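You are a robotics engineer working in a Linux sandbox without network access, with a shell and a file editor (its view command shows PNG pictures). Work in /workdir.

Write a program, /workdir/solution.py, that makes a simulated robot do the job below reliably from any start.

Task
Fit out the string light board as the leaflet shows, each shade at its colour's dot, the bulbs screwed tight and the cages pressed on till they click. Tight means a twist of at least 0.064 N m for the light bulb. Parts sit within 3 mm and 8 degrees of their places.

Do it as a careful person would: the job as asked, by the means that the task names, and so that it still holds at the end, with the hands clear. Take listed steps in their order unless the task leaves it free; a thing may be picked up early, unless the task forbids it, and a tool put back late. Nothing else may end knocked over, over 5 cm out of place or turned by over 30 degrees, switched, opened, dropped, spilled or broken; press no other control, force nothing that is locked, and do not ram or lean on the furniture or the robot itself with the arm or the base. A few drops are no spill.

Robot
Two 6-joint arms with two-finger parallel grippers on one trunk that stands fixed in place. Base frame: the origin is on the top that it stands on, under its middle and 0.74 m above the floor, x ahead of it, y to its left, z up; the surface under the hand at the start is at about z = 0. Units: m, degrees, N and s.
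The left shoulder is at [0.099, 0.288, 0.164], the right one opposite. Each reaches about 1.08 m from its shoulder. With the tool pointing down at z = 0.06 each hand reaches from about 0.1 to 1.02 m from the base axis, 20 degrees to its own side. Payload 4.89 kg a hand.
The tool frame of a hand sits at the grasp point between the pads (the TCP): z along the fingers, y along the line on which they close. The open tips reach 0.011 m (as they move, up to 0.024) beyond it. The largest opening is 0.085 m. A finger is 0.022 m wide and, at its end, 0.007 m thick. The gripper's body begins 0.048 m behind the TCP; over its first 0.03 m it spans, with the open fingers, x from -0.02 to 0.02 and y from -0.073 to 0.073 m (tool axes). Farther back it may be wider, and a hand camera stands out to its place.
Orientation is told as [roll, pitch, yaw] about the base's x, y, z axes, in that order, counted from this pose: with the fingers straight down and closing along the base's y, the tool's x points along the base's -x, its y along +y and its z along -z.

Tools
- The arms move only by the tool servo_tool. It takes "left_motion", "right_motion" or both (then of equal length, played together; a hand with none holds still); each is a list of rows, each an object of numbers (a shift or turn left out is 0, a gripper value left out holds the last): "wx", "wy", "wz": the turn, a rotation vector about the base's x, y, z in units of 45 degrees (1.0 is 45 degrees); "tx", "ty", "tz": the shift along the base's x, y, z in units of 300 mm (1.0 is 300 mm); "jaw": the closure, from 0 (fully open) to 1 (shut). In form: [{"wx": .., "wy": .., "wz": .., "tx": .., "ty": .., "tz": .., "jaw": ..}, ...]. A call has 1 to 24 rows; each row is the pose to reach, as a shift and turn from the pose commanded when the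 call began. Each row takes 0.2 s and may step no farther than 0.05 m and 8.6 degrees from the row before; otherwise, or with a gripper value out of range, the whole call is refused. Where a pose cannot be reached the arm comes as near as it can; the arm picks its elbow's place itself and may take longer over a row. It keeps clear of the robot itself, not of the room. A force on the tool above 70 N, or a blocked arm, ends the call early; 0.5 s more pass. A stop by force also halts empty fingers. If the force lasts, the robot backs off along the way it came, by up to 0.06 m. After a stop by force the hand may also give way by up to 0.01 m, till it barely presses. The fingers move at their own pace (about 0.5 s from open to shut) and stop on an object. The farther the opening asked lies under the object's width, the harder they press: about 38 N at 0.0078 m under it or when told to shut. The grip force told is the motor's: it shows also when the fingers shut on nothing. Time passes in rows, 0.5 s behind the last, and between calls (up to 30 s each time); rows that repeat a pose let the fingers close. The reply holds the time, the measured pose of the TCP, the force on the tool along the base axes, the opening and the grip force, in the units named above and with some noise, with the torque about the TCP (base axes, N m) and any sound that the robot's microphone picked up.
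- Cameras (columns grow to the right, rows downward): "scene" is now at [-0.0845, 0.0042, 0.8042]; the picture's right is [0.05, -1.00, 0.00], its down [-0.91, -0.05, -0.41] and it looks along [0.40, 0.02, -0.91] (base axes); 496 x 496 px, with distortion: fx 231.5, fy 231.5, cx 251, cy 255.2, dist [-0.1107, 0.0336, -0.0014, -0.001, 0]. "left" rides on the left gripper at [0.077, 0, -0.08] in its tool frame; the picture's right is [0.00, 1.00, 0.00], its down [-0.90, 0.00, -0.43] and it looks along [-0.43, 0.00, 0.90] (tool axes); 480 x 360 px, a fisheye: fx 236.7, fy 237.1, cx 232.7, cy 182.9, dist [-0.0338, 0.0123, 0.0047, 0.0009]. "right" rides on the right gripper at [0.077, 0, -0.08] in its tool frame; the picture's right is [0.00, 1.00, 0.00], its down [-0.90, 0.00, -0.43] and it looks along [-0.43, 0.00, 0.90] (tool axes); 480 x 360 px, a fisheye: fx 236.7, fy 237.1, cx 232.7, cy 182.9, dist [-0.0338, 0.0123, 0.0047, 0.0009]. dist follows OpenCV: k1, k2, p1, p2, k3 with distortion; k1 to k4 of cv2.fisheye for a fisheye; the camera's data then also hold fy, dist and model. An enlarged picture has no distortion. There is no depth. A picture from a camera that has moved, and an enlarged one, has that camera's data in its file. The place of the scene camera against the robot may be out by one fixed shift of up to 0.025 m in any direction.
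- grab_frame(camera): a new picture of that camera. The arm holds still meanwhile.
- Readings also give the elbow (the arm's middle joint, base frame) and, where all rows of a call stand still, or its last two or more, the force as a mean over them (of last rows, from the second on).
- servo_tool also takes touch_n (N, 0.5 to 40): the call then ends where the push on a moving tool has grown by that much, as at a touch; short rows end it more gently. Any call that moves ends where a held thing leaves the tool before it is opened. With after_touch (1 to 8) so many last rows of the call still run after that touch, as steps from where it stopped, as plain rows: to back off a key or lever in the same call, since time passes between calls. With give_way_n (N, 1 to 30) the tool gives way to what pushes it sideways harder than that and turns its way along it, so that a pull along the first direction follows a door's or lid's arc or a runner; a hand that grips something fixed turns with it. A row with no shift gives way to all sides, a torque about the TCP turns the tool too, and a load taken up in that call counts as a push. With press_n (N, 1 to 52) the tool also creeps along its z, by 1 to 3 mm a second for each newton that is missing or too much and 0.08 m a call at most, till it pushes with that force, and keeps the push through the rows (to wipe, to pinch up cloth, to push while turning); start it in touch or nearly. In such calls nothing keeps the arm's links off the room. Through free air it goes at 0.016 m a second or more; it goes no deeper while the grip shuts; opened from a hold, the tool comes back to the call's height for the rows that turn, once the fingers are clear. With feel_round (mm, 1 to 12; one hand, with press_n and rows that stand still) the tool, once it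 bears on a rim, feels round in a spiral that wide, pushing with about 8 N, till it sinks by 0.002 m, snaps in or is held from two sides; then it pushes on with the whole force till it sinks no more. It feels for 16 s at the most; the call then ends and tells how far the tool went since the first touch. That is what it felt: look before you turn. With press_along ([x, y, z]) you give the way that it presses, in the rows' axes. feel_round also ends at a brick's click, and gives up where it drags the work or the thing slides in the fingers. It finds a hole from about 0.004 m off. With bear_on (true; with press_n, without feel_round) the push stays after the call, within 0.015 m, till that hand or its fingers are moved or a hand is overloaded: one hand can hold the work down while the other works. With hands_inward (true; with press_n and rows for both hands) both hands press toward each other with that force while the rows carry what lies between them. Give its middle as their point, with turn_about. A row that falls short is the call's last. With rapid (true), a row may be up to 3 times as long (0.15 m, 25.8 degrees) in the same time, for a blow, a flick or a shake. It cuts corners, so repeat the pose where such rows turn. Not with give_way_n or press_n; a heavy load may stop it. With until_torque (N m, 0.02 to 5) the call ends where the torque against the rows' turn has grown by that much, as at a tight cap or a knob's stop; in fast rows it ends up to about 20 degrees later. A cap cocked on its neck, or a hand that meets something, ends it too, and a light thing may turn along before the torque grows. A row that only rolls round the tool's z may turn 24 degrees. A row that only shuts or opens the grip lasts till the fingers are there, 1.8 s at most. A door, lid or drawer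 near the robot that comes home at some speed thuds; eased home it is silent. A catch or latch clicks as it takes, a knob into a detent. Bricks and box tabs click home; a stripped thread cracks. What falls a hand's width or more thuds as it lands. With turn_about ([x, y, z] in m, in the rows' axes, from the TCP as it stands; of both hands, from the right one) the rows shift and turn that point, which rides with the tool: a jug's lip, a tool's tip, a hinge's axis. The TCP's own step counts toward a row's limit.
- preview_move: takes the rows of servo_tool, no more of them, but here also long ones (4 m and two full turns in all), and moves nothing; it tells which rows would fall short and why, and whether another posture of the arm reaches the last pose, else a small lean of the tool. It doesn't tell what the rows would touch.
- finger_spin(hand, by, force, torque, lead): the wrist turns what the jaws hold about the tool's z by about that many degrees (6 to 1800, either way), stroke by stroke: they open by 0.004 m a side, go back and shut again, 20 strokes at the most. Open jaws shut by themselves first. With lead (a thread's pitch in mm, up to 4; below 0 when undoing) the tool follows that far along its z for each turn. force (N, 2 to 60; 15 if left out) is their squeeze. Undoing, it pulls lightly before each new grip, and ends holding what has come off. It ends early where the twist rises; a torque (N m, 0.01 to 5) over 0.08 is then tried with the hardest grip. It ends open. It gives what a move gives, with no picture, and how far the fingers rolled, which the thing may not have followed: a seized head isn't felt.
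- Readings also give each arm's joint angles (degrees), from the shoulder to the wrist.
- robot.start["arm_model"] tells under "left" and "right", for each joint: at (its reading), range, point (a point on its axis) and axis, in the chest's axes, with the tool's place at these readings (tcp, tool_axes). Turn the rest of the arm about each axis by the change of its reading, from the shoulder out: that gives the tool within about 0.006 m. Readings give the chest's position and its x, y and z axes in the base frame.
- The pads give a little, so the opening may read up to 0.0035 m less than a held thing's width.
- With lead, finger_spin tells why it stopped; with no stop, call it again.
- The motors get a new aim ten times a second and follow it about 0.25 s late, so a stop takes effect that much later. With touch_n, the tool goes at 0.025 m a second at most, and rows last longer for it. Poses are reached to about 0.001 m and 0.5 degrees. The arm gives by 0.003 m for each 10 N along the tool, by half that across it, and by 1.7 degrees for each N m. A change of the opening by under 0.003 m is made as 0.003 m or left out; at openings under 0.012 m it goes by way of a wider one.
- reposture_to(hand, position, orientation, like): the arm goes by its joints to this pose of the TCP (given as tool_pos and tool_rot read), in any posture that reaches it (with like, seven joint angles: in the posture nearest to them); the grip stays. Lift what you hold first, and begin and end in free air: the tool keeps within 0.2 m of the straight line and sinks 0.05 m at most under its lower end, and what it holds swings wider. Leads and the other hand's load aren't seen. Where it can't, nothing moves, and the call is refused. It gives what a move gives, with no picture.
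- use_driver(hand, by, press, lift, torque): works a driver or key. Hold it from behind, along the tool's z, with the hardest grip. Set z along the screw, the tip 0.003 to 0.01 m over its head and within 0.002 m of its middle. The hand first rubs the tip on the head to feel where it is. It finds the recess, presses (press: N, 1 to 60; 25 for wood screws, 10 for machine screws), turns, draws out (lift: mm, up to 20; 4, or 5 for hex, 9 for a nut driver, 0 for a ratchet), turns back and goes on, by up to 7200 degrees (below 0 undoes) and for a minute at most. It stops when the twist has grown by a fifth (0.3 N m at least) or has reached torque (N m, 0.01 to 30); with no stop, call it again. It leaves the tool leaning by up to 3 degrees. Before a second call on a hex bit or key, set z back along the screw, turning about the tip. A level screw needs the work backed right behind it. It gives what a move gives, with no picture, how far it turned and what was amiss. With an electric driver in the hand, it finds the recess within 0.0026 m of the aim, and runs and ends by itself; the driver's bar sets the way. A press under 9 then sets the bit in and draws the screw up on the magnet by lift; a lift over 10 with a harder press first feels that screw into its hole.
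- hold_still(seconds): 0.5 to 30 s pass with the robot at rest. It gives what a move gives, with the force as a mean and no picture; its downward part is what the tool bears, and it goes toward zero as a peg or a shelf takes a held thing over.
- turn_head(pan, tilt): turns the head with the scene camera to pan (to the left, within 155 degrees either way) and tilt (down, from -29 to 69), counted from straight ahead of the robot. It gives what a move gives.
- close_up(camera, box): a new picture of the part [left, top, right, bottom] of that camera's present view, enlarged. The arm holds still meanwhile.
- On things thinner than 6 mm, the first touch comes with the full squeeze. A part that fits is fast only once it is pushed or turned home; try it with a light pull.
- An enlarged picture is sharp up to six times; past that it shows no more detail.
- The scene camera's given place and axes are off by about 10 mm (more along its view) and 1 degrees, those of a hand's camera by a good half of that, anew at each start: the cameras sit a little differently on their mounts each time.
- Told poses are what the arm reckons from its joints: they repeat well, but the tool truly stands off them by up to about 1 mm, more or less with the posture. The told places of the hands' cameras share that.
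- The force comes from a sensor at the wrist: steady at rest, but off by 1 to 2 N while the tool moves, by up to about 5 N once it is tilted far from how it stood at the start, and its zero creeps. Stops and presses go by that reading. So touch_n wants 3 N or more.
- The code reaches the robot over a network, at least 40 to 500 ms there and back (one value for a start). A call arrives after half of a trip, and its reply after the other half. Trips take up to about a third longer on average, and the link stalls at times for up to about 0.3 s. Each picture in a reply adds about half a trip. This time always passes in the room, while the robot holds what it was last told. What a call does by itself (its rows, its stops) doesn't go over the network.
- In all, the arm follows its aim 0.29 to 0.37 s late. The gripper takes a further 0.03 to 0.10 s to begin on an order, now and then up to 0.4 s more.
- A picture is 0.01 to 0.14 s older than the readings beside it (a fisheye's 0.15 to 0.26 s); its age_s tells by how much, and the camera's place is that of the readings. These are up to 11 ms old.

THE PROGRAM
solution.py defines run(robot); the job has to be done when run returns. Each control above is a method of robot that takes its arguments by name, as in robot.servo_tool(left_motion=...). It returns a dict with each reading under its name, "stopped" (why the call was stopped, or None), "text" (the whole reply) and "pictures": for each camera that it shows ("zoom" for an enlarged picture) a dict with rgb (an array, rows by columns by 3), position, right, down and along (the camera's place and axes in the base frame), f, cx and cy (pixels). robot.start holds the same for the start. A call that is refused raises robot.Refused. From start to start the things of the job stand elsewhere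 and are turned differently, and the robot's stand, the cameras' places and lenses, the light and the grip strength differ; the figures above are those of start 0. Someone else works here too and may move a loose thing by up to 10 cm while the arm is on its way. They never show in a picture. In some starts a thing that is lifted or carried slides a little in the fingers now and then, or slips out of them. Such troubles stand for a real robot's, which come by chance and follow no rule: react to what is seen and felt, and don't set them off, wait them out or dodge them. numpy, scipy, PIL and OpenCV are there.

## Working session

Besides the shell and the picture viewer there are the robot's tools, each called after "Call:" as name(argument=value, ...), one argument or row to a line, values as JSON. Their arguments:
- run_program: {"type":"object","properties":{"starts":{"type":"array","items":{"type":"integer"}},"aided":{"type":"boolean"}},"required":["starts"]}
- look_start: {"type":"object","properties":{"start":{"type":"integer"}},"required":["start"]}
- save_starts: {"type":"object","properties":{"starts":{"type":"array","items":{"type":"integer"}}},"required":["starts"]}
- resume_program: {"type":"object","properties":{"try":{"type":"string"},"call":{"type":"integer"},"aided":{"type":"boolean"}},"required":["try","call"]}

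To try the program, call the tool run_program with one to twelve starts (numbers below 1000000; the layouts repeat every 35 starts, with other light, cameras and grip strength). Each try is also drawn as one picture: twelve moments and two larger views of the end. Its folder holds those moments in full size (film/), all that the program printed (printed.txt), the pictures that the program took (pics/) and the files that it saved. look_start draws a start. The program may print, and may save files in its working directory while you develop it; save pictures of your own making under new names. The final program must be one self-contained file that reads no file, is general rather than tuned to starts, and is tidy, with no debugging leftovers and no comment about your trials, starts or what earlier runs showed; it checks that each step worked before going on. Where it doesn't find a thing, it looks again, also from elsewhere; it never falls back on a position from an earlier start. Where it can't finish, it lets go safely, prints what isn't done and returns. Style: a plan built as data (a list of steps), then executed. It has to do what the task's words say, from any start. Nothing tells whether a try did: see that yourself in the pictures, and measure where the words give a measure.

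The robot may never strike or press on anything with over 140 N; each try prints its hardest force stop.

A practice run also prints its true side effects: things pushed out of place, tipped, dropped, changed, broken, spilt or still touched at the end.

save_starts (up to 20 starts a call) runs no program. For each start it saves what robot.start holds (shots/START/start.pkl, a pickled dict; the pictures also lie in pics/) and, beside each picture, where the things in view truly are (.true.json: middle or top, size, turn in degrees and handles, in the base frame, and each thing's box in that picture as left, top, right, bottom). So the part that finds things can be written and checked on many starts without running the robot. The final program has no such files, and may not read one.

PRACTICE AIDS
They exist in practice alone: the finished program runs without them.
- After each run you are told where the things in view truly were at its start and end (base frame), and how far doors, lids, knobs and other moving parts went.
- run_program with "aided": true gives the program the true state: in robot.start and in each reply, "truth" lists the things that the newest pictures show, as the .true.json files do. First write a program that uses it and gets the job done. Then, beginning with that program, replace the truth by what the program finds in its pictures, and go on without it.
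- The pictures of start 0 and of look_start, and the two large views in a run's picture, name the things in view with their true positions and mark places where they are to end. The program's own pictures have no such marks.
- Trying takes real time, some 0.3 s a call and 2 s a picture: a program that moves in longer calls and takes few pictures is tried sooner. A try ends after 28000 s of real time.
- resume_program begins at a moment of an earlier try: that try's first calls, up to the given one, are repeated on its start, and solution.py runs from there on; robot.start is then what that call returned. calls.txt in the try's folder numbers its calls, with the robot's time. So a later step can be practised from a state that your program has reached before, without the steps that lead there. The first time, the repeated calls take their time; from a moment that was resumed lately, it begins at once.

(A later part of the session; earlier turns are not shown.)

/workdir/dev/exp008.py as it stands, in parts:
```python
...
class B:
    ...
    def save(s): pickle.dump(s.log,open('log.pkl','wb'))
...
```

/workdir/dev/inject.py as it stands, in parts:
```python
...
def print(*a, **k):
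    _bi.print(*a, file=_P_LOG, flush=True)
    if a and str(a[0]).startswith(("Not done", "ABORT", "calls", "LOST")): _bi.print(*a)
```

Call:
run_program(
  starts=[421,422,426,427,428,429,430,436,437,438,440,441],
)

```text
start 421: the program ran to its end; ended at 1724 s after 770 calls; force stops 0; side effects: none; picture: runs/052_start421/film.png
truly, at the start (base frame, m): light board middle [0.375, -0.157, 0.031], turned -89.0 degrees; sealing ring middle [0.271, -0.066, 0.004], turned -95.0 degrees; sealing ring middle [0.162, -0.082, 0.004], turned 128.0 degrees; yellow shade middle [0.266, 0.043, 0.009], turned -117.0 degrees; sealing ring middle [0.173, -0.166, 0.004], turned -174.0 degrees; green shade middle [0.223, 0.162, 0.009], turned -87.0 degrees; sealing ring middle [0.242, -0.175, 0.004], turned -169.0 degrees; blue shade middle [0.265, -0.427, 0.009], turned -69.0 degrees; sealing ring middle [0.284, -0.265, 0.004], turned -96.0 degrees; pink shade middle [0.292, 0.293, 0.009], turned -5.0 degrees; light bulb middle [0.491, -0.052, 0.044], turned -89.0 degrees; bulb cage middle [0.342, 0.151, 0.025], turned 140.0 degrees; light bulb middle [0.492, -0.11, 0.044], turned -89.0 degrees; bulb cage middle [0.461, 0.165, 0.025], turned -46.0 degrees; light bulb middle [0.492, -0.168, 0.044], turned -89.0 degrees; bulb cage middle [0.472, 0.067, 0.038], turned -72.0 degrees
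truly, at the end (base frame, m): light board middle [0.382, -0.15, 0.031], turned -89.0 degrees; sealing ring middle [0.378, 0.02, 0.049], turned 70.0 degrees; red shade middle [0.377, 0.02, 0.062], turned -23.0 degrees; sealing ring middle [0.38, -0.057, 0.049], turned 131.0 degrees; yellow shade middle [0.379, -0.058, 0.062], turned -116.0 degrees; sealing ring middle [0.383, -0.213, 0.049], turned -179.0 degrees; green shade middle [0.381, -0.135, 0.062], turned -87.0 degrees; sealing ring middle [0.38, -0.136, 0.049], turned -175.0 degrees; blue shade middle [0.383, -0.214, 0.062], turned -71.0 degrees; sealing ring middle [0.385, -0.291, 0.049], turned -67.0 degrees; pink shade middle [0.384, -0.292, 0.062], turned 16.0 degrees; light bulb middle [0.379, -0.058, 0.08], turned -7.0 degrees; bulb cage middle [0.384, -0.292, 0.095], turned 3.0 degrees; light bulb middle [0.381, -0.136, 0.08], turned -17.0 degrees; bulb cage middle [0.381, -0.135, 0.095], turned 156.0 degrees; light bulb middle [0.383, -0.214, 0.08], turned -87.0 degrees
put_on: the part is not in the fingers as it was taken
The board is fitted out.

start 422: the program ran to its end; ended at 1374 s after 707 calls; force stops 0; side effects: none; picture: runs/052_start422/film.png
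truly, at the start (base frame, m): light board middle [0.37, -0.07, 0.031], turned -90.0 degrees; sealing ring middle [0.103, -0.017, 0.004], turned -71.0 degrees; red shade middle [0.23, -0.425, 0.009], turned 158.0 degrees; sealing ring middle [0.194, -0.031, 0.004], turned -128.0 degrees; yellow shade middle [0.207, 0.159, 0.009], turned 95.0 degrees; sealing ring middle [0.27, -0.033, 0.004], turned 141.0 degrees; green shade middle [0.254, 0.236, 0.009], turned -87.0 degrees; sealing ring middle [0.274, -0.13, 0.004], turned 16.0 degrees; blue shade middle [0.24, -0.275, 0.009], turned -110.0 degrees; sealing ring middle [0.182, -0.118, 0.004], turned -82.0 degrees; pink shade middle [0.128, 0.266, 0.009], turned -111.0 degrees; light bulb middle [0.469, 0.101, 0.019], turned 158.0 degrees; bulb cage middle [0.365, 0.235, 0.038], turned -90.0 degrees; light bulb middle [0.468, -0.029, 0.044], turned -89.0 degrees; bulb cage middle [0.343, 0.301, 0.025], turned 176.0 degrees; light bulb middle [0.469, -0.087, 0.044], turned -89.0 degrees
truly, at the end (base frame, m): light board middle [0.38, -0.064, 0.031], turned -91.0 degrees; sealing ring middle [0.377, -0.206, 0.049], turned -71.0 degrees; red shade middle [0.382, 0.106, 0.062], turned 177.0 degrees; sealing ring middle [0.381, 0.028, 0.049], turned -136.0 degrees; yellow shade middle [0.38, 0.028, 0.062], turned 95.0 degrees; sealing ring middle [0.382, 0.106, 0.049], turned -55.0 degrees; green shade middle [0.381, -0.05, 0.062], turned -88.0 degrees; sealing ring middle [0.38, -0.05, 0.049], turned 16.0 degrees; blue shade middle [0.379, -0.128, 0.062], turned -171.0 degrees; sealing ring middle [0.379, -0.127, 0.049], turned -86.0 degrees; pink shade middle [0.378, -0.206, 0.062], turned 103.0 degrees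; light bulb middle [0.378, -0.206, 0.08], turned -3.0 degrees; bulb cage middle [0.38, 0.028, 0.095], turned -162.0 degrees; light bulb middle [0.381, 0.028, 0.08], turned -14.0 degrees; bulb cage middle [0.378, -0.206, 0.095], turned -3.0 degrees; light bulb middle [0.38, -0.05, 0.08], turned -11.0 degrees
The board is fitted out.

start 426: the program ran to its end; ended at 1941 s after 855 calls; force stops 0; side effects: none; picture: runs/052_start426/film.png
truly, at the start (base frame, m): light board middle [0.37, 0.03, 0.031], turned -90.0 degrees; sealing ring middle [0.144, 0.12, 0.004], turned 145.0 degrees; red shade middle [0.241, -0.289, 0.009], turned 27.0 degrees; sealing ring middle [0.253, 0.069, 0.004], turned 103.0 degrees; yellow shade middle [0.148, 0.213, 0.009], turned 153.0 degrees; sealing ring middle [0.164, -0.001, 0.004], turned -88.0 degrees; green shade middle [0.228, 0.328, 0.009], turned -86.0 degrees; sealing ring middle [0.229, -0.032, 0.004], turned -43.0 degrees; blue shade middle [0.262, -0.146, 0.009], turned 140.0 degrees; sealing ring middle [0.141, -0.131, 0.004], turned 32.0 degrees; pink shade middle [0.223, 0.454, 0.009], turned 150.0 degrees; light bulb middle [0.454, 0.2, 0.019], turned -114.0 degrees; bulb cage middle [0.372, 0.33, 0.025], turned -93.0 degrees; light bulb middle [0.427, 0.077, 0.028], turned 100.0 degrees; bulb cage middle [0.358, 0.471, 0.025], turned -118.0 degrees; light bulb middle [0.482, 0.019, 0.044], turned -91.0 degrees
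truly, at the end (base frame, m): light board middle [0.38, 0.033, 0.031], turned -90.0 degrees; sealing ring middle [0.379, 0.048, 0.049], turned 133.0 degrees; red shade middle [0.379, 0.203, 0.062], turned 27.0 degrees; yellow shade middle [0.379, 0.125, 0.062], turned -103.0 degrees; sealing ring middle [0.379, -0.11, 0.049], turned -45.0 degrees; green shade middle [0.379, 0.047, 0.062], turned -105.0 degrees; sealing ring middle [0.379, 0.125, 0.049], turned -51.0 degrees; blue shade middle [0.38, -0.031, 0.062], turned 139.0 degrees; sealing ring middle [0.38, -0.03, 0.049], turned 43.0 degrees; pink shade middle [0.379, -0.108, 0.062], turned 127.0 degrees; light bulb middle [0.38, -0.109, 0.08], turned -67.0 degrees; bulb cage middle [0.379, 0.047, 0.095], turned -1.0 degrees; light bulb middle [0.38, -0.031, 0.08], turned 112.0 degrees; bulb cage middle [0.38, -0.031, 0.095], turned -1.0 degrees; light bulb middle [0.379, 0.203, 0.08], turned -26.0 degrees; bulb cage middle [0.379, -0.108, 0.095], turned 10.0 degrees
put_on: stopped in row 10 (right hand): the held thing left the tool; the commanded pose is now the measured one
put_on: the bulb had to be moved to where it can be taken well
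put_on: the bulb had to be moved to where it can be taken well
put_on: no way to pass the part to the other hand
The board is fitted out.

start 427: the program ran to its end; ended at 1590 s after 760 calls; force stops 0; side effects: none; picture: runs/052_start427/film.png
truly, at the start (base frame, m): light board middle [0.358, -0.074, 0.031], turned -91.0 degrees; sealing ring middle [0.14, -0.027, 0.004], turned -90.0 degrees; red shade middle [0.268, -0.42, 0.009], turned -141.0 degrees; sealing ring middle [0.208, -0.003, 0.004], turned -93.0 degrees; yellow shade middle [0.23, 0.146, 0.009], turned 175.0 degrees; sealing ring middle [0.262, -0.112, 0.004], turned -143.0 degrees; green shade middle [0.136, 0.27, 0.009], turned -78.0 degrees; sealing ring middle [0.181, -0.094, 0.004], turned 169.0 degrees; blue shade middle [0.247, -0.291, 0.009], turned 172.0 degrees; sealing ring middle [0.23, -0.202, 0.004], turned -32.0 degrees; pink shade middle [0.201, 0.362, 0.009], turned -77.0 degrees; light bulb middle [0.449, 0.056, 0.044], turned -81.0 degrees; bulb cage middle [0.293, 0.26, 0.025], turned -40.0 degrees; light bulb middle [0.458, -0.001, 0.044], turned -81.0 degrees; bulb cage middle [0.419, 0.246, 0.025], turned 94.0 degrees; light bulb middle [0.466, -0.058, 0.044], turned -81.0 degrees
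truly, at the end (base frame, m): light board middle [0.358, -0.073, 0.031], turned -91.0 degrees; red shade middle [0.36, 0.097, 0.062], turned -91.0 degrees; yellow shade middle [0.359, 0.019, 0.062], turned 175.0 degrees; green shade middle [0.359, -0.059, 0.062], turned -167.0 degrees; blue shade middle [0.357, -0.137, 0.062], turned 110.0 degrees; pink shade middle [0.355, -0.215, 0.062], turned -58.0 degrees; light bulb middle [0.36, 0.019, 0.08], turned -81.0 degrees; bulb cage middle [0.357, -0.137, 0.095], turned -61.0 degrees; light bulb middle [0.362, 0.097, 0.08], turned -14.0 degrees; bulb cage middle [0.359, -0.059, 0.095], turned 0.0 degrees; light bulb middle [0.359, -0.059, 0.08], turned -11.0 degrees; bulb cage middle [0.355, -0.215, 0.095], turned 1.0 degrees; light bulb middle [0.357, -0.137, 0.08], turned -69.0 degrees; bulb cage middle [0.359, 0.019, 0.095], turned -8.0 degrees; light bulb middle [0.356, -0.215, 0.08], turned 101.0 degrees; bulb cage middle [0.36, 0.097, 0.095], turned -64.0 degrees
put_on: the bulb is not where it was seen
The board is fitted out.

start 428: the program ran to its end; ended at 1389 s after 731 calls; force stops 0; side effects: none; picture: runs/052_start428/film.png
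truly, at the start (base frame, m): light board middle [0.369, -0.128, 0.031], turned -91.0 degrees; sealing ring middle [0.246, -0.027, 0.004], turned -57.0 degrees; red shade middle [0.26, -0.287, 0.009], turned 151.0 degrees; sealing ring middle [0.157, 0.051, 0.004], turned 144.0 degrees; yellow shade middle [0.256, 0.137, 0.009], turned -99.0 degrees; sealing ring middle [0.192, -0.106, 0.004], turned -94.0 degrees; green shade middle [0.27, 0.243, 0.009], turned 165.0 degrees; sealing ring middle [0.262, -0.205, 0.004], turned -103.0 degrees; blue shade middle [0.111, -0.243, 0.009], turned 71.0 degrees; sealing ring middle [0.17, -0.168, 0.004], turned -78.0 degrees; pink shade middle [0.149, 0.259, 0.009], turned -39.0 degrees; light bulb middle [0.469, 0.071, 0.044], turned -86.0 degrees; bulb cage middle [0.363, 0.245, 0.038], turned -95.0 degrees; light bulb middle [0.472, 0.013, 0.044], turned -86.0 degrees; bulb cage middle [0.4, 0.363, 0.025], turned -4.0 degrees; light bulb middle [0.476, -0.045, 0.044], turned -86.0 degrees
truly, at the end (base frame, m): light board middle [0.361, -0.131, 0.031], turned -92.0 degrees; sealing ring middle [0.367, 0.039, 0.049], turned 109.0 degrees; red shade middle [0.366, 0.04, 0.062], turned 149.0 degrees; sealing ring middle [0.364, -0.038, 0.049], turned 155.0 degrees; yellow shade middle [0.364, -0.039, 0.062], turned -100.0 degrees; sealing ring middle [0.362, -0.118, 0.049], turned -134.0 degrees; green shade middle [0.362, -0.117, 0.062], turned -56.0 degrees; sealing ring middle [0.356, -0.274, 0.049], turned -137.0 degrees; blue shade middle [0.36, -0.194, 0.062], turned 48.0 degrees; sealing ring middle [0.358, -0.195, 0.049], turned -88.0 degrees; pink shade middle [0.356, -0.272, 0.062], turned -31.0 degrees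; light bulb middle [0.357, -0.272, 0.08], turned -85.0 degrees; bulb cage middle [0.366, 0.04, 0.095], turned -157.0 degrees; light bulb middle [0.359, -0.195, 0.08], turned -21.0 degrees; bulb cage middle [0.364, -0.039, 0.095], turned -2.0 degrees; light bulb middle [0.364, -0.039, 0.08], turned -25.0 degrees
The board is fitted out.

start 429: the program ran to its end; ended at 1476 s after 761 calls; force stops 0; side effects: none; picture: runs/052_start429/film.png
truly, at the start (base frame, m): light board middle [0.37, -0.07, 0.031], turned -90.0 degrees; sealing ring middle [0.272, 0.081, 0.004], turned 171.0 degrees; red shade middle [0.224, -0.402, 0.009], turned 56.0 degrees; sealing ring middle [0.139, -0.077, 0.004], turned 154.0 degrees; yellow shade middle [0.17, 0.146, 0.009], turned -42.0 degrees; sealing ring middle [0.265, -0.063, 0.004], turned -26.0 degrees; green shade middle [0.299, 0.273, 0.009], turned 178.0 degrees; sealing ring middle [0.265, -0.137, 0.004], turned -95.0 degrees; blue shade middle [0.167, -0.273, 0.009], turned 3.0 degrees; sealing ring middle [0.275, -0.238, 0.004], turned 139.0 degrees; pink shade middle [0.131, 0.302, 0.009], turned 180.0 degrees; light bulb middle [0.47, 0.114, 0.019], turned -1.0 degrees; bulb cage middle [0.39, 0.293, 0.025], turned 45.0 degrees; light bulb middle [0.467, -0.049, 0.044], turned -90.0 degrees; bulb cage middle [0.451, 0.385, 0.025], turned 10.0 degrees; light bulb middle [0.467, -0.107, 0.044], turned -90.0 degrees
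truly, at the end (base frame, m): light board middle [0.365, -0.069, 0.031], turned -91.0 degrees; sealing ring middle [0.367, 0.101, 0.049], turned -21.0 degrees; red shade middle [0.367, 0.101, 0.062], turned 66.0 degrees; sealing ring middle [0.366, -0.055, 0.049], turned 163.0 degrees; yellow shade middle [0.366, 0.023, 0.062], turned -43.0 degrees; sealing ring middle [0.366, 0.023, 0.049], turned -22.0 degrees; green shade middle [0.365, -0.055, 0.062], turned 178.0 degrees; sealing ring middle [0.366, -0.133, 0.049], turned -93.0 degrees; blue shade middle [0.364, -0.132, 0.062], turned 3.0 degrees; sealing ring middle [0.365, -0.21, 0.049], turned 136.0 degrees; pink shade middle [0.364, -0.211, 0.062], turned 42.0 degrees; light bulb middle [0.364, -0.211, 0.08], turned 4.0 degrees; bulb cage middle [0.365, -0.055, 0.095], turned -179.0 degrees; light bulb middle [0.366, 0.023, 0.08], turned -20.0 degrees; bulb cage middle [0.364, -0.211, 0.095], turned 168.0 degrees; light bulb middle [0.365, -0.055, 0.08], turned -20.0 degrees
The board is fitted out.

start 430: the program ran to its end; ended at 1385 s after 731 calls; force stops 0; side effects: none; picture: runs/052_start430/film.png
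truly, at the start (base frame, m): light board middle [0.328, -0.015, 0.031], turned -91.0 degrees; sealing ring middle [0.196, 0.132, 0.004], turned 175.0 degrees; red shade middle [0.215, -0.387, 0.009], turned 10.0 degrees; sealing ring middle [0.168, 0.031, 0.004], turned -63.0 degrees; yellow shade middle [0.101, 0.129, 0.009], turned 135.0 degrees; sealing ring middle [0.234, -0.025, 0.004], turned -77.0 degrees; sealing ring middle [0.136, -0.066, 0.004], turned 110.0 degrees; blue shade middle [0.167, -0.163, 0.009], turned 95.0 degrees; sealing ring middle [0.241, -0.127, 0.004], turned -91.0 degrees; pink shade middle [0.246, 0.365, 0.009], turned -1.0 degrees; light bulb middle [0.434, 0.093, 0.044], turned -89.0 degrees; bulb cage middle [0.302, 0.28, 0.025], turned -176.0 degrees; light bulb middle [0.435, 0.035, 0.044], turned -89.0 degrees; bulb cage middle [0.369, 0.449, 0.025], turned 3.0 degrees; light bulb middle [0.436, -0.023, 0.044], turned -89.0 degrees; bulb cage middle [0.5, 0.265, 0.025], turned 158.0 degrees
truly, at the end (base frame, m): light board middle [0.341, -0.01, 0.031], turned -91.0 degrees; sealing ring middle [0.342, 0.083, 0.049], turned 178.0 degrees; red shade middle [0.343, 0.16, 0.062], turned 141.0 degrees; sealing ring middle [0.343, 0.159, 0.049], turned 111.0 degrees; yellow shade middle [0.342, 0.081, 0.062], turned 134.0 degrees; sealing ring middle [0.34, 0.003, 0.049], turned -77.0 degrees; green shade middle [0.34, 0.003, 0.062], turned 13.0 degrees; sealing ring middle [0.339, -0.075, 0.049], turned 118.0 degrees; blue shade middle [0.339, -0.075, 0.062], turned 35.0 degrees; sealing ring middle [0.339, -0.153, 0.049], turned -91.0 degrees; pink shade middle [0.338, -0.152, 0.062], turned 100.0 degrees; light bulb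 middle [0.338, -0.152, 0.08], turned -79.0 degrees; bulb cage middle [0.342, 0.081, 0.095], turned 1.0 degrees; light bulb middle [0.34, -0.074, 0.08], turned -27.0 degrees; bulb cage middle [0.338, -0.152, 0.095], turned 1.0 degrees; light bulb middle [0.342, 0.082, 0.08], turned -17.0 degrees
The board is fitted out.

start 436: the program ran to its end; ended at 1761 s after 792 calls; force stops 0; side effects: none; picture: runs/052_start436/film.png
truly, at the start (base frame, m): light board middle [0.37, 0.03, 0.031], turned -90.0 degrees; sealing ring middle [0.262, 0.037, 0.004], turned 8.0 degrees; red shade middle [0.15, -0.29, 0.009], turned 35.0 degrees; sealing ring middle [0.275, 0.131, 0.004], turned -121.0 degrees; yellow shade middle [0.259, 0.246, 0.009], turned -111.0 degrees; sealing ring middle [0.211, 0.133, 0.004], turned -9.0 degrees; green shade middle [0.312, 0.358, 0.009], turned -104.0 degrees; sealing ring middle [0.205, -0.118, 0.004], turned -3.0 degrees; blue shade middle [0.247, -0.201, 0.009], turned -141.0 degrees; sealing ring middle [0.277, -0.081, 0.004], turned 67.0 degrees; pink shade middle [0.195, 0.363, 0.009], turned -9.0 degrees; light bulb middle [0.478, 0.164, 0.044], turned -86.0 degrees; bulb cage middle [0.417, 0.371, 0.025], turned 129.0 degrees; light bulb middle [0.482, 0.106, 0.044], turned -86.0 degrees; bulb cage middle [0.425, 0.47, 0.025], turned -1.0 degrees; light bulb middle [0.487, 0.048, 0.044], turned -86.0 degrees
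truly, at the end (base frame, m): light board middle [0.376, 0.034, 0.031], turned -90.0 degrees; sealing ring middle [0.375, 0.125, 0.049], turned 0.0 degrees; red shade middle [0.375, 0.204, 0.062], turned -15.0 degrees; sealing ring middle [0.376, 0.204, 0.049], turned 45.0 degrees; yellow shade middle [0.376, 0.125, 0.062], turned -111.0 degrees; sealing ring middle [0.376, -0.03, 0.049], turned -26.0 degrees; green shade middle [0.375, 0.048, 0.062], turned -104.0 degrees; sealing ring middle [0.376, 0.048, 0.049], turned 0.0 degrees; blue shade middle [0.376, -0.03, 0.062], turned 112.0 degrees; sealing ring middle [0.377, -0.108, 0.049], turned -26.0 degrees; pink shade middle [0.376, -0.108, 0.062], turned 12.0 degrees; light bulb middle [0.376, -0.03, 0.08], turned -74.0 degrees; bulb cage middle [0.376, 0.125, 0.095], turned 0.0 degrees; light bulb middle [0.376, 0.048, 0.08], turned -24.0 degrees; bulb cage middle [0.376, -0.03, 0.095], turned 114.0 degrees; light bulb middle [0.376, 0.126, 0.08], turned -21.0 degrees
put_on: the fingers didn't find the ring
put_on: stopped in row 9 (left hand): the held thing left the tool; the commanded pose is now the measured one
put_on: the ring had to be moved to where it can be taken well
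The board is fitted out.

start 437: the program ran to its end; ended at 1668 s after 802 calls; force stops 0; side effects: none; picture: runs/052_start437/film.png
truly, at the start (base frame, m): light board middle [0.356, -0.058, 0.031], turned -88.0 degrees; sealing ring middle [0.167, 0.137, 0.004], turned 71.0 degrees; red shade middle [0.08, -0.235, 0.009], turned -39.0 degrees; sealing ring middle [0.254, 0.001, 0.004], turned -22.0 degrees; yellow shade middle [0.265, 0.135, 0.009], turned -90.0 degrees; sealing ring middle [0.26, -0.19, 0.004], turned -94.0 degrees; green shade middle [0.234, 0.232, 0.009], turned 76.0 degrees; sealing ring middle [0.238, -0.127, 0.004], turned -75.0 degrees; blue shade middle [0.231, -0.303, 0.009], turned -1.0 degrees; sealing ring middle [0.079, -0.127, 0.004], turned -3.0 degrees; pink shade middle [0.172, 0.331, 0.009], turned -73.0 degrees; light bulb middle [0.475, 0.101, 0.018], turned 82.0 degrees; bulb cage middle [0.395, 0.28, 0.038], turned -68.0 degrees; light bulb middle [0.48, -0.012, 0.044], turned -90.0 degrees; bulb cage middle [0.286, 0.32, 0.025], turned -45.0 degrees; light bulb middle [0.48, -0.07, 0.044], turned -90.0 degrees
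truly, at the end (base frame, m): light board middle [0.358, -0.056, 0.031], turned -88.0 degrees; sealing ring middle [0.357, -0.042, 0.049], turned 68.0 degrees; red shade middle [0.352, 0.114, 0.062], turned -49.0 degrees; sealing ring middle [0.353, 0.114, 0.049], turned 148.0 degrees; yellow shade middle [0.354, 0.036, 0.062], turned -90.0 degrees; sealing ring middle [0.36, -0.119, 0.049], turned -88.0 degrees; green shade middle [0.358, -0.042, 0.062], turned 159.0 degrees; sealing ring middle [0.355, 0.036, 0.049], turned -19.0 degrees; blue shade middle [0.36, -0.12, 0.062], turned -100.0 degrees; sealing ring middle [0.362, -0.198, 0.049], turned -53.0 degrees; pink shade middle [0.361, -0.198, 0.062], turned -170.0 degrees; light bulb middle [0.362, -0.198, 0.08], turned -12.0 degrees; bulb cage middle [0.352, 0.114, 0.095], turned -127.0 degrees; light bulb middle [0.355, 0.036, 0.08], turned -158.0 degrees; bulb cage middle [0.361, -0.198, 0.095], turned 13.0 degrees; light bulb middle [0.357, -0.042, 0.08], turned -90.0 degrees
put_on: the fingers didn't find the ring
put_on: the ring is not where it was seen
put_on: the right arm fell short
put_on: the bulb had to be moved to where it can be taken well
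The board is fitted out.

start 438: the program ran to its end; ended at 1501 s after 761 calls; force stops 0; side effects: none; picture: runs/052_start438/film.png
truly, at the start (base frame, m): light board middle [0.332, 0.062, 0.031], turned -91.0 degrees; sealing ring middle [0.236, 0.094, 0.004], turned -120.0 degrees; red shade middle [0.052, -0.201, 0.009], turned -107.0 degrees; sealing ring middle [0.163, 0.098, 0.004], turned 166.0 degrees; yellow shade middle [0.213, 0.236, 0.009], turned -109.0 degrees; sealing ring middle [0.221, -0.047, 0.004], turned -177.0 degrees; green shade middle [0.187, 0.381, 0.009], turned -67.0 degrees; sealing ring middle [0.149, -0.081, 0.004], turned -141.0 degrees; blue shade middle [0.248, -0.25, 0.009], turned -175.0 degrees; sealing ring middle [0.125, 0.002, 0.004], turned 91.0 degrees; pink shade middle [0.317, 0.49, 0.009], turned -91.0 degrees; light bulb middle [0.431, 0.148, 0.044], turned -92.0 degrees; bulb cage middle [0.406, 0.351, 0.025], turned 36.0 degrees; light bulb middle [0.429, 0.09, 0.044], turned -92.0 degrees; bulb cage middle [0.294, 0.393, 0.025], turned -16.0 degrees; light bulb middle [0.427, 0.032, 0.044], turned -92.0 degrees
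truly, at the end (base frame, m): light board middle [0.332, 0.065, 0.031], turned -92.0 degrees; red shade middle [0.337, 0.235, 0.062], turned -107.0 degrees; sealing ring middle [0.335, 0.157, 0.049], turned 157.0 degrees; yellow shade middle [0.334, 0.157, 0.062], turned -107.0 degrees; sealing ring middle [0.332, 0.078, 0.049], turned 177.0 degrees; green shade middle [0.332, 0.079, 0.062], turned 133.0 degrees; sealing ring middle [0.329, 0.001, 0.049], turned -141.0 degrees; blue shade middle [0.329, 0.001, 0.062], turned 90.0 degrees; sealing ring middle [0.327, -0.078, 0.049], turned 87.0 degrees; pink shade middle [0.327, -0.077, 0.062], turned -161.0 degrees; light bulb middle [0.33, 0.001, 0.08], turned -87.0 degrees; bulb cage middle [0.332, 0.079, 0.095], turned -7.0 degrees; light bulb middle [0.332, 0.079, 0.08], turned -16.0 degrees; bulb cage middle [0.327, -0.077, 0.095], turned -8.0 degrees; light bulb middle [0.337, 0.235, 0.08], turned -13.0 degrees; bulb cage middle [0.329, 0.001, 0.095], turned -16.0 degrees
put_on: the fingers didn't find the shade
put_on: the shade is not where it was seen
The board is fitted out.

start 440: the program ran to its end; ended at 1550 s after 736 calls; force stops 0; side effects: none; picture: runs/052_start440/film.png
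truly, at the start (base frame, m): light board middle [0.37, 0.03, 0.031], turned -90.0 degrees; sealing ring middle [0.174, 0.133, 0.004], turned -48.0 degrees; red shade middle [0.178, -0.332, 0.009], turned -160.0 degrees; sealing ring middle [0.288, 0.158, 0.004], turned -159.0 degrees; yellow shade middle [0.09, 0.179, 0.009], turned 145.0 degrees; sealing ring middle [0.19, 0.011, 0.004], turned 160.0 degrees; green shade middle [0.21, 0.343, 0.009], turned 54.0 degrees; sealing ring middle [0.288, 0.006, 0.004], turned -95.0 degrees; blue shade middle [0.23, -0.184, 0.009], turned -165.0 degrees; sealing ring middle [0.253, -0.067, 0.004], turned -69.0 degrees; pink shade middle [0.304, 0.439, 0.009], turned 68.0 degrees; light bulb middle [0.448, 0.218, 0.019], turned 11.0 degrees; bulb cage middle [0.35, 0.338, 0.025], turned -46.0 degrees; light bulb middle [0.463, 0.087, 0.044], turned -89.0 degrees; bulb cage middle [0.492, 0.438, 0.025], turned -27.0 degrees; light bulb middle [0.464, 0.029, 0.044], turned -89.0 degrees
truly, at the end (base frame, m): light board middle [0.368, 0.03, 0.031], turned -90.0 degrees; sealing ring middle [0.368, -0.114, 0.049], turned -47.0 degrees; red shade middle [0.37, 0.199, 0.062], turned -50.0 degrees; sealing ring middle [0.37, 0.198, 0.049], turned 2.0 degrees; yellow shade middle [0.369, 0.122, 0.062], turned -157.0 degrees; sealing ring middle [0.368, -0.035, 0.049], turned 179.0 degrees; green shade middle [0.368, 0.043, 0.062], turned -56.0 degrees; sealing ring middle [0.369, 0.122, 0.049], turned -88.0 degrees; blue shade middle [0.368, -0.035, 0.062], turned 96.0 degrees; sealing ring middle [0.369, 0.044, 0.049], turned -67.0 degrees; pink shade middle [0.367, -0.113, 0.062], turned 87.0 degrees; light bulb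 middle [0.367, -0.112, 0.08], turned -61.0 degrees; bulb cage middle [0.367, -0.113, 0.095], turned 178.0 degrees; light bulb middle [0.369, 0.122, 0.08], turned -146.0 degrees; bulb cage middle [0.369, 0.122, 0.095], turned 148.0 degrees; light bulb middle [0.37, 0.2, 0.08], turned -18.0 degrees
The board is fitted out.

start 441: the program ran to its end; ended at 1507 s after 770 calls; force stops 0; side effects: none; picture: runs/052_start441/film.png
truly, at the start (base frame, m): light board middle [0.35, -0.073, 0.031], turned -88.0 degrees; sealing ring middle [0.207, 0.056, 0.004], turned 83.0 degrees; red shade middle [0.291, -0.38, 0.009], turned 49.0 degrees; sealing ring middle [0.167, -0.052, 0.004], turned 75.0 degrees; yellow shade middle [0.097, 0.077, 0.009], turned -12.0 degrees; sealing ring middle [0.258, -0.03, 0.004], turned -70.0 degrees; green shade middle [0.236, 0.242, 0.009], turned -42.0 degrees; sealing ring middle [0.245, -0.133, 0.004], turned 109.0 degrees; blue shade middle [0.129, -0.257, 0.009], turned 115.0 degrees; sealing ring middle [0.217, -0.215, 0.004], turned -98.0 degrees; pink shade middle [0.125, 0.248, 0.009], turned 65.0 degrees; light bulb middle [0.496, 0.068, 0.044], turned -95.0 degrees; bulb cage middle [0.321, 0.226, 0.038], turned -95.0 degrees; light bulb middle [0.491, 0.01, 0.044], turned -95.0 degrees; bulb cage middle [0.409, 0.356, 0.025], turned 159.0 degrees; light bulb middle [0.486, -0.048, 0.044], turned -95.0 degrees
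truly, at the end (base frame, m): light board middle [0.351, -0.07, 0.031], turned -88.0 degrees; sealing ring middle [0.354, -0.135, 0.049], turned 90.0 degrees; red shade middle [0.344, 0.1, 0.062], turned 48.0 degrees; sealing ring middle [0.35, -0.056, 0.049], turned 70.0 degrees; yellow shade middle [0.347, 0.021, 0.062], turned -21.0 degrees; sealing ring middle [0.344, 0.099, 0.049], turned 95.0 degrees; green shade middle [0.351, -0.056, 0.062], turned 109.0 degrees; sealing ring middle [0.347, 0.022, 0.049], turned 112.0 degrees; blue shade middle [0.354, -0.134, 0.062], turned -3.0 degrees; sealing ring middle [0.357, -0.212, 0.049], turned -156.0 degrees; pink shade middle [0.357, -0.212, 0.062], turned -171.0 degrees; light bulb middle [0.354, -0.134, 0.08], turned -95.0 degrees; bulb cage middle [0.344, 0.1, 0.095], turned -95.0 degrees; light bulb middle [0.347, 0.021, 0.08], turned -149.0 degrees; bulb cage middle [0.354, -0.134, 0.095], turned -3.0 degrees; light bulb middle [0.351, -0.056, 0.08], turned -92.0 degrees
put_on: the fingers didn't find the ring
put_on: the ring is not where it was seen
The board is fitted out.
```

```bash
cd /workdir; ls runs/052_start421 runs/052_start421/film; python -c "
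from PIL import Image
im=Image.open('runs/052_start421/film.png'); print(im.size)"
```

```text
runs/052_start421:
calls.txt
film
film.png
pics
printed.txt
solution.py

runs/052_start421/film:
00_0s.png
01_51s.png
02_94s.png
03_174s.png
04_269s.png
05_422s.png
06_582s.png
07_801s.png
08_993s.png
09_1232s.png
10_1440s.png
11_1724s.png
(1280, 1000)
```

View /workdir/runs/052_start426/film.png

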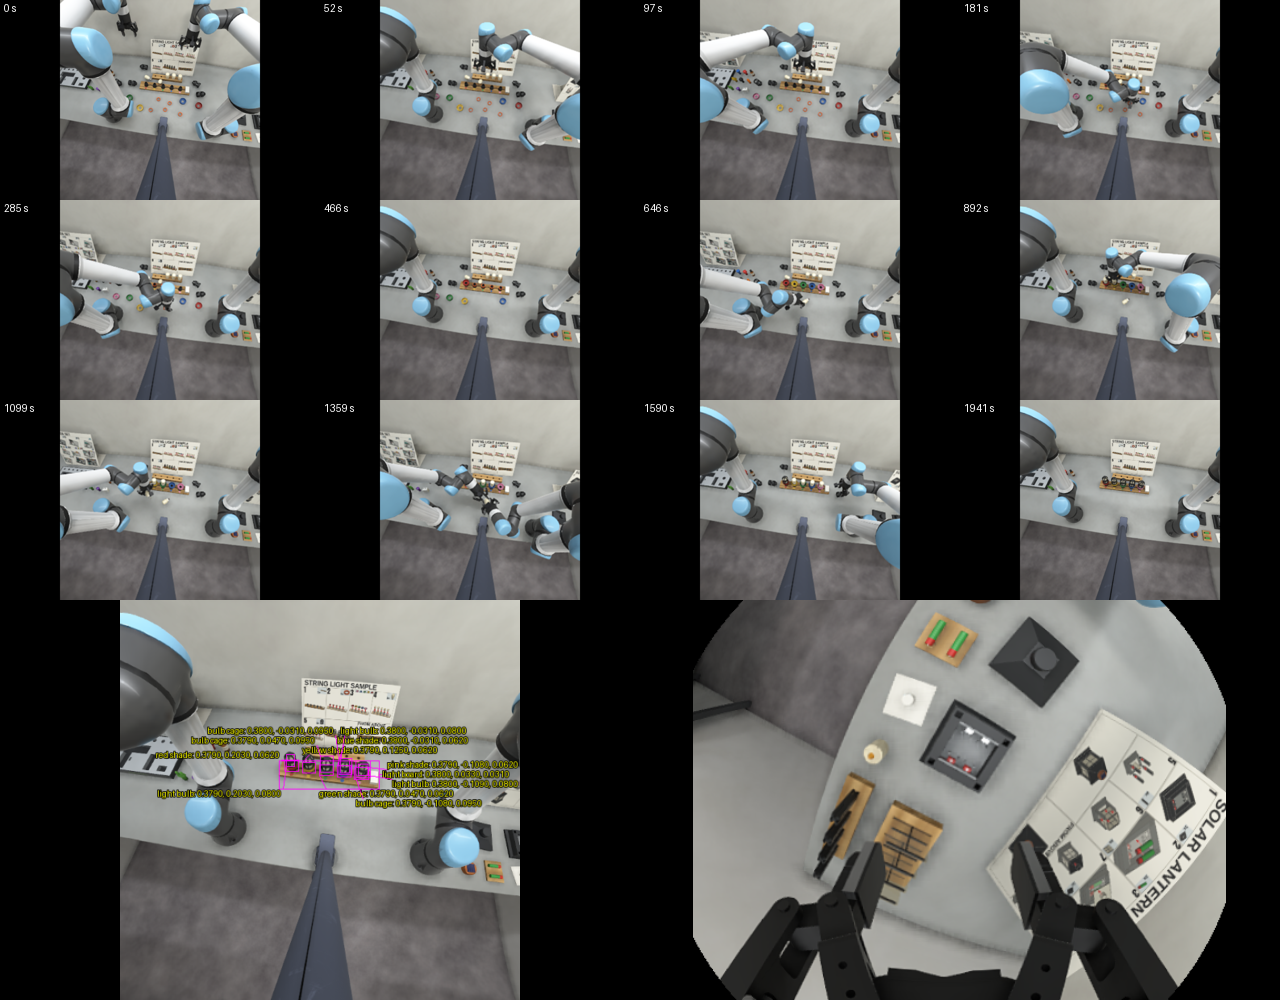

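```bash
cd /workdir; cat > /tmp/ends.py <<'E'
import glob,sys,os
from PIL import Image, ImageDraw
ds=sorted(glob.glob(f'runs/{sys.argv[1]}_start*'))
W=Image.new('RGB',(4*400,3*300))
for i,d in enumerate(ds):
    im=Image.open(sorted(glob.glob(d+'/film/11_*'))[0]).convert('RGB')
    w,h=im.size
    c=im.crop((int(w*.2),int(h*.22),int(w*.85),int(h*.22+w*.65*.75))).resize((400,300),Image.LANCZOS)
    ImageDraw.Draw(c).text((4,4),d[-3:],fill=(255,0,0))
    W.paste(c,(i%4*400,i//4*300))
W.save('/tmp/ends.png')
W=Image.new('RGB',(4*400,3*300))
for i,d in enumerate(ds):
    p=sorted(glob.glob(d+'/pics/*.png'),key=lambda s:int(os.path.basename(s).split('_')[0]))
    c=Image.open(p[-1]).convert('RGB'); c.thumbnail((400,300))
    ImageDraw.Draw(c).text((4,4),d[-3:]+' '+os.path.basename(p[-1]),fill=(255,0,0))
    W.paste(c,(i%4*400,i//4*300))
W.save('/tmp/ends2.png')
E
python /tmp/ends.py 052; head -5 runs/052_start421/calls.txt; tail -5 runs/052_start421/calls.txt | cut -c1-300
```

```text
1 1.4 s servo_tool
2 2.8 s servo_tool
3 6.8 s servo_tool
4 10.7 s servo_tool
5 11.1 s grab_frame
766 1713.2 s servo_tool
767 1714.4 s servo_tool
768 1715.6 s servo_tool
769 1722.3 s servo_tool
770 1723.4 s servo_tool
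```

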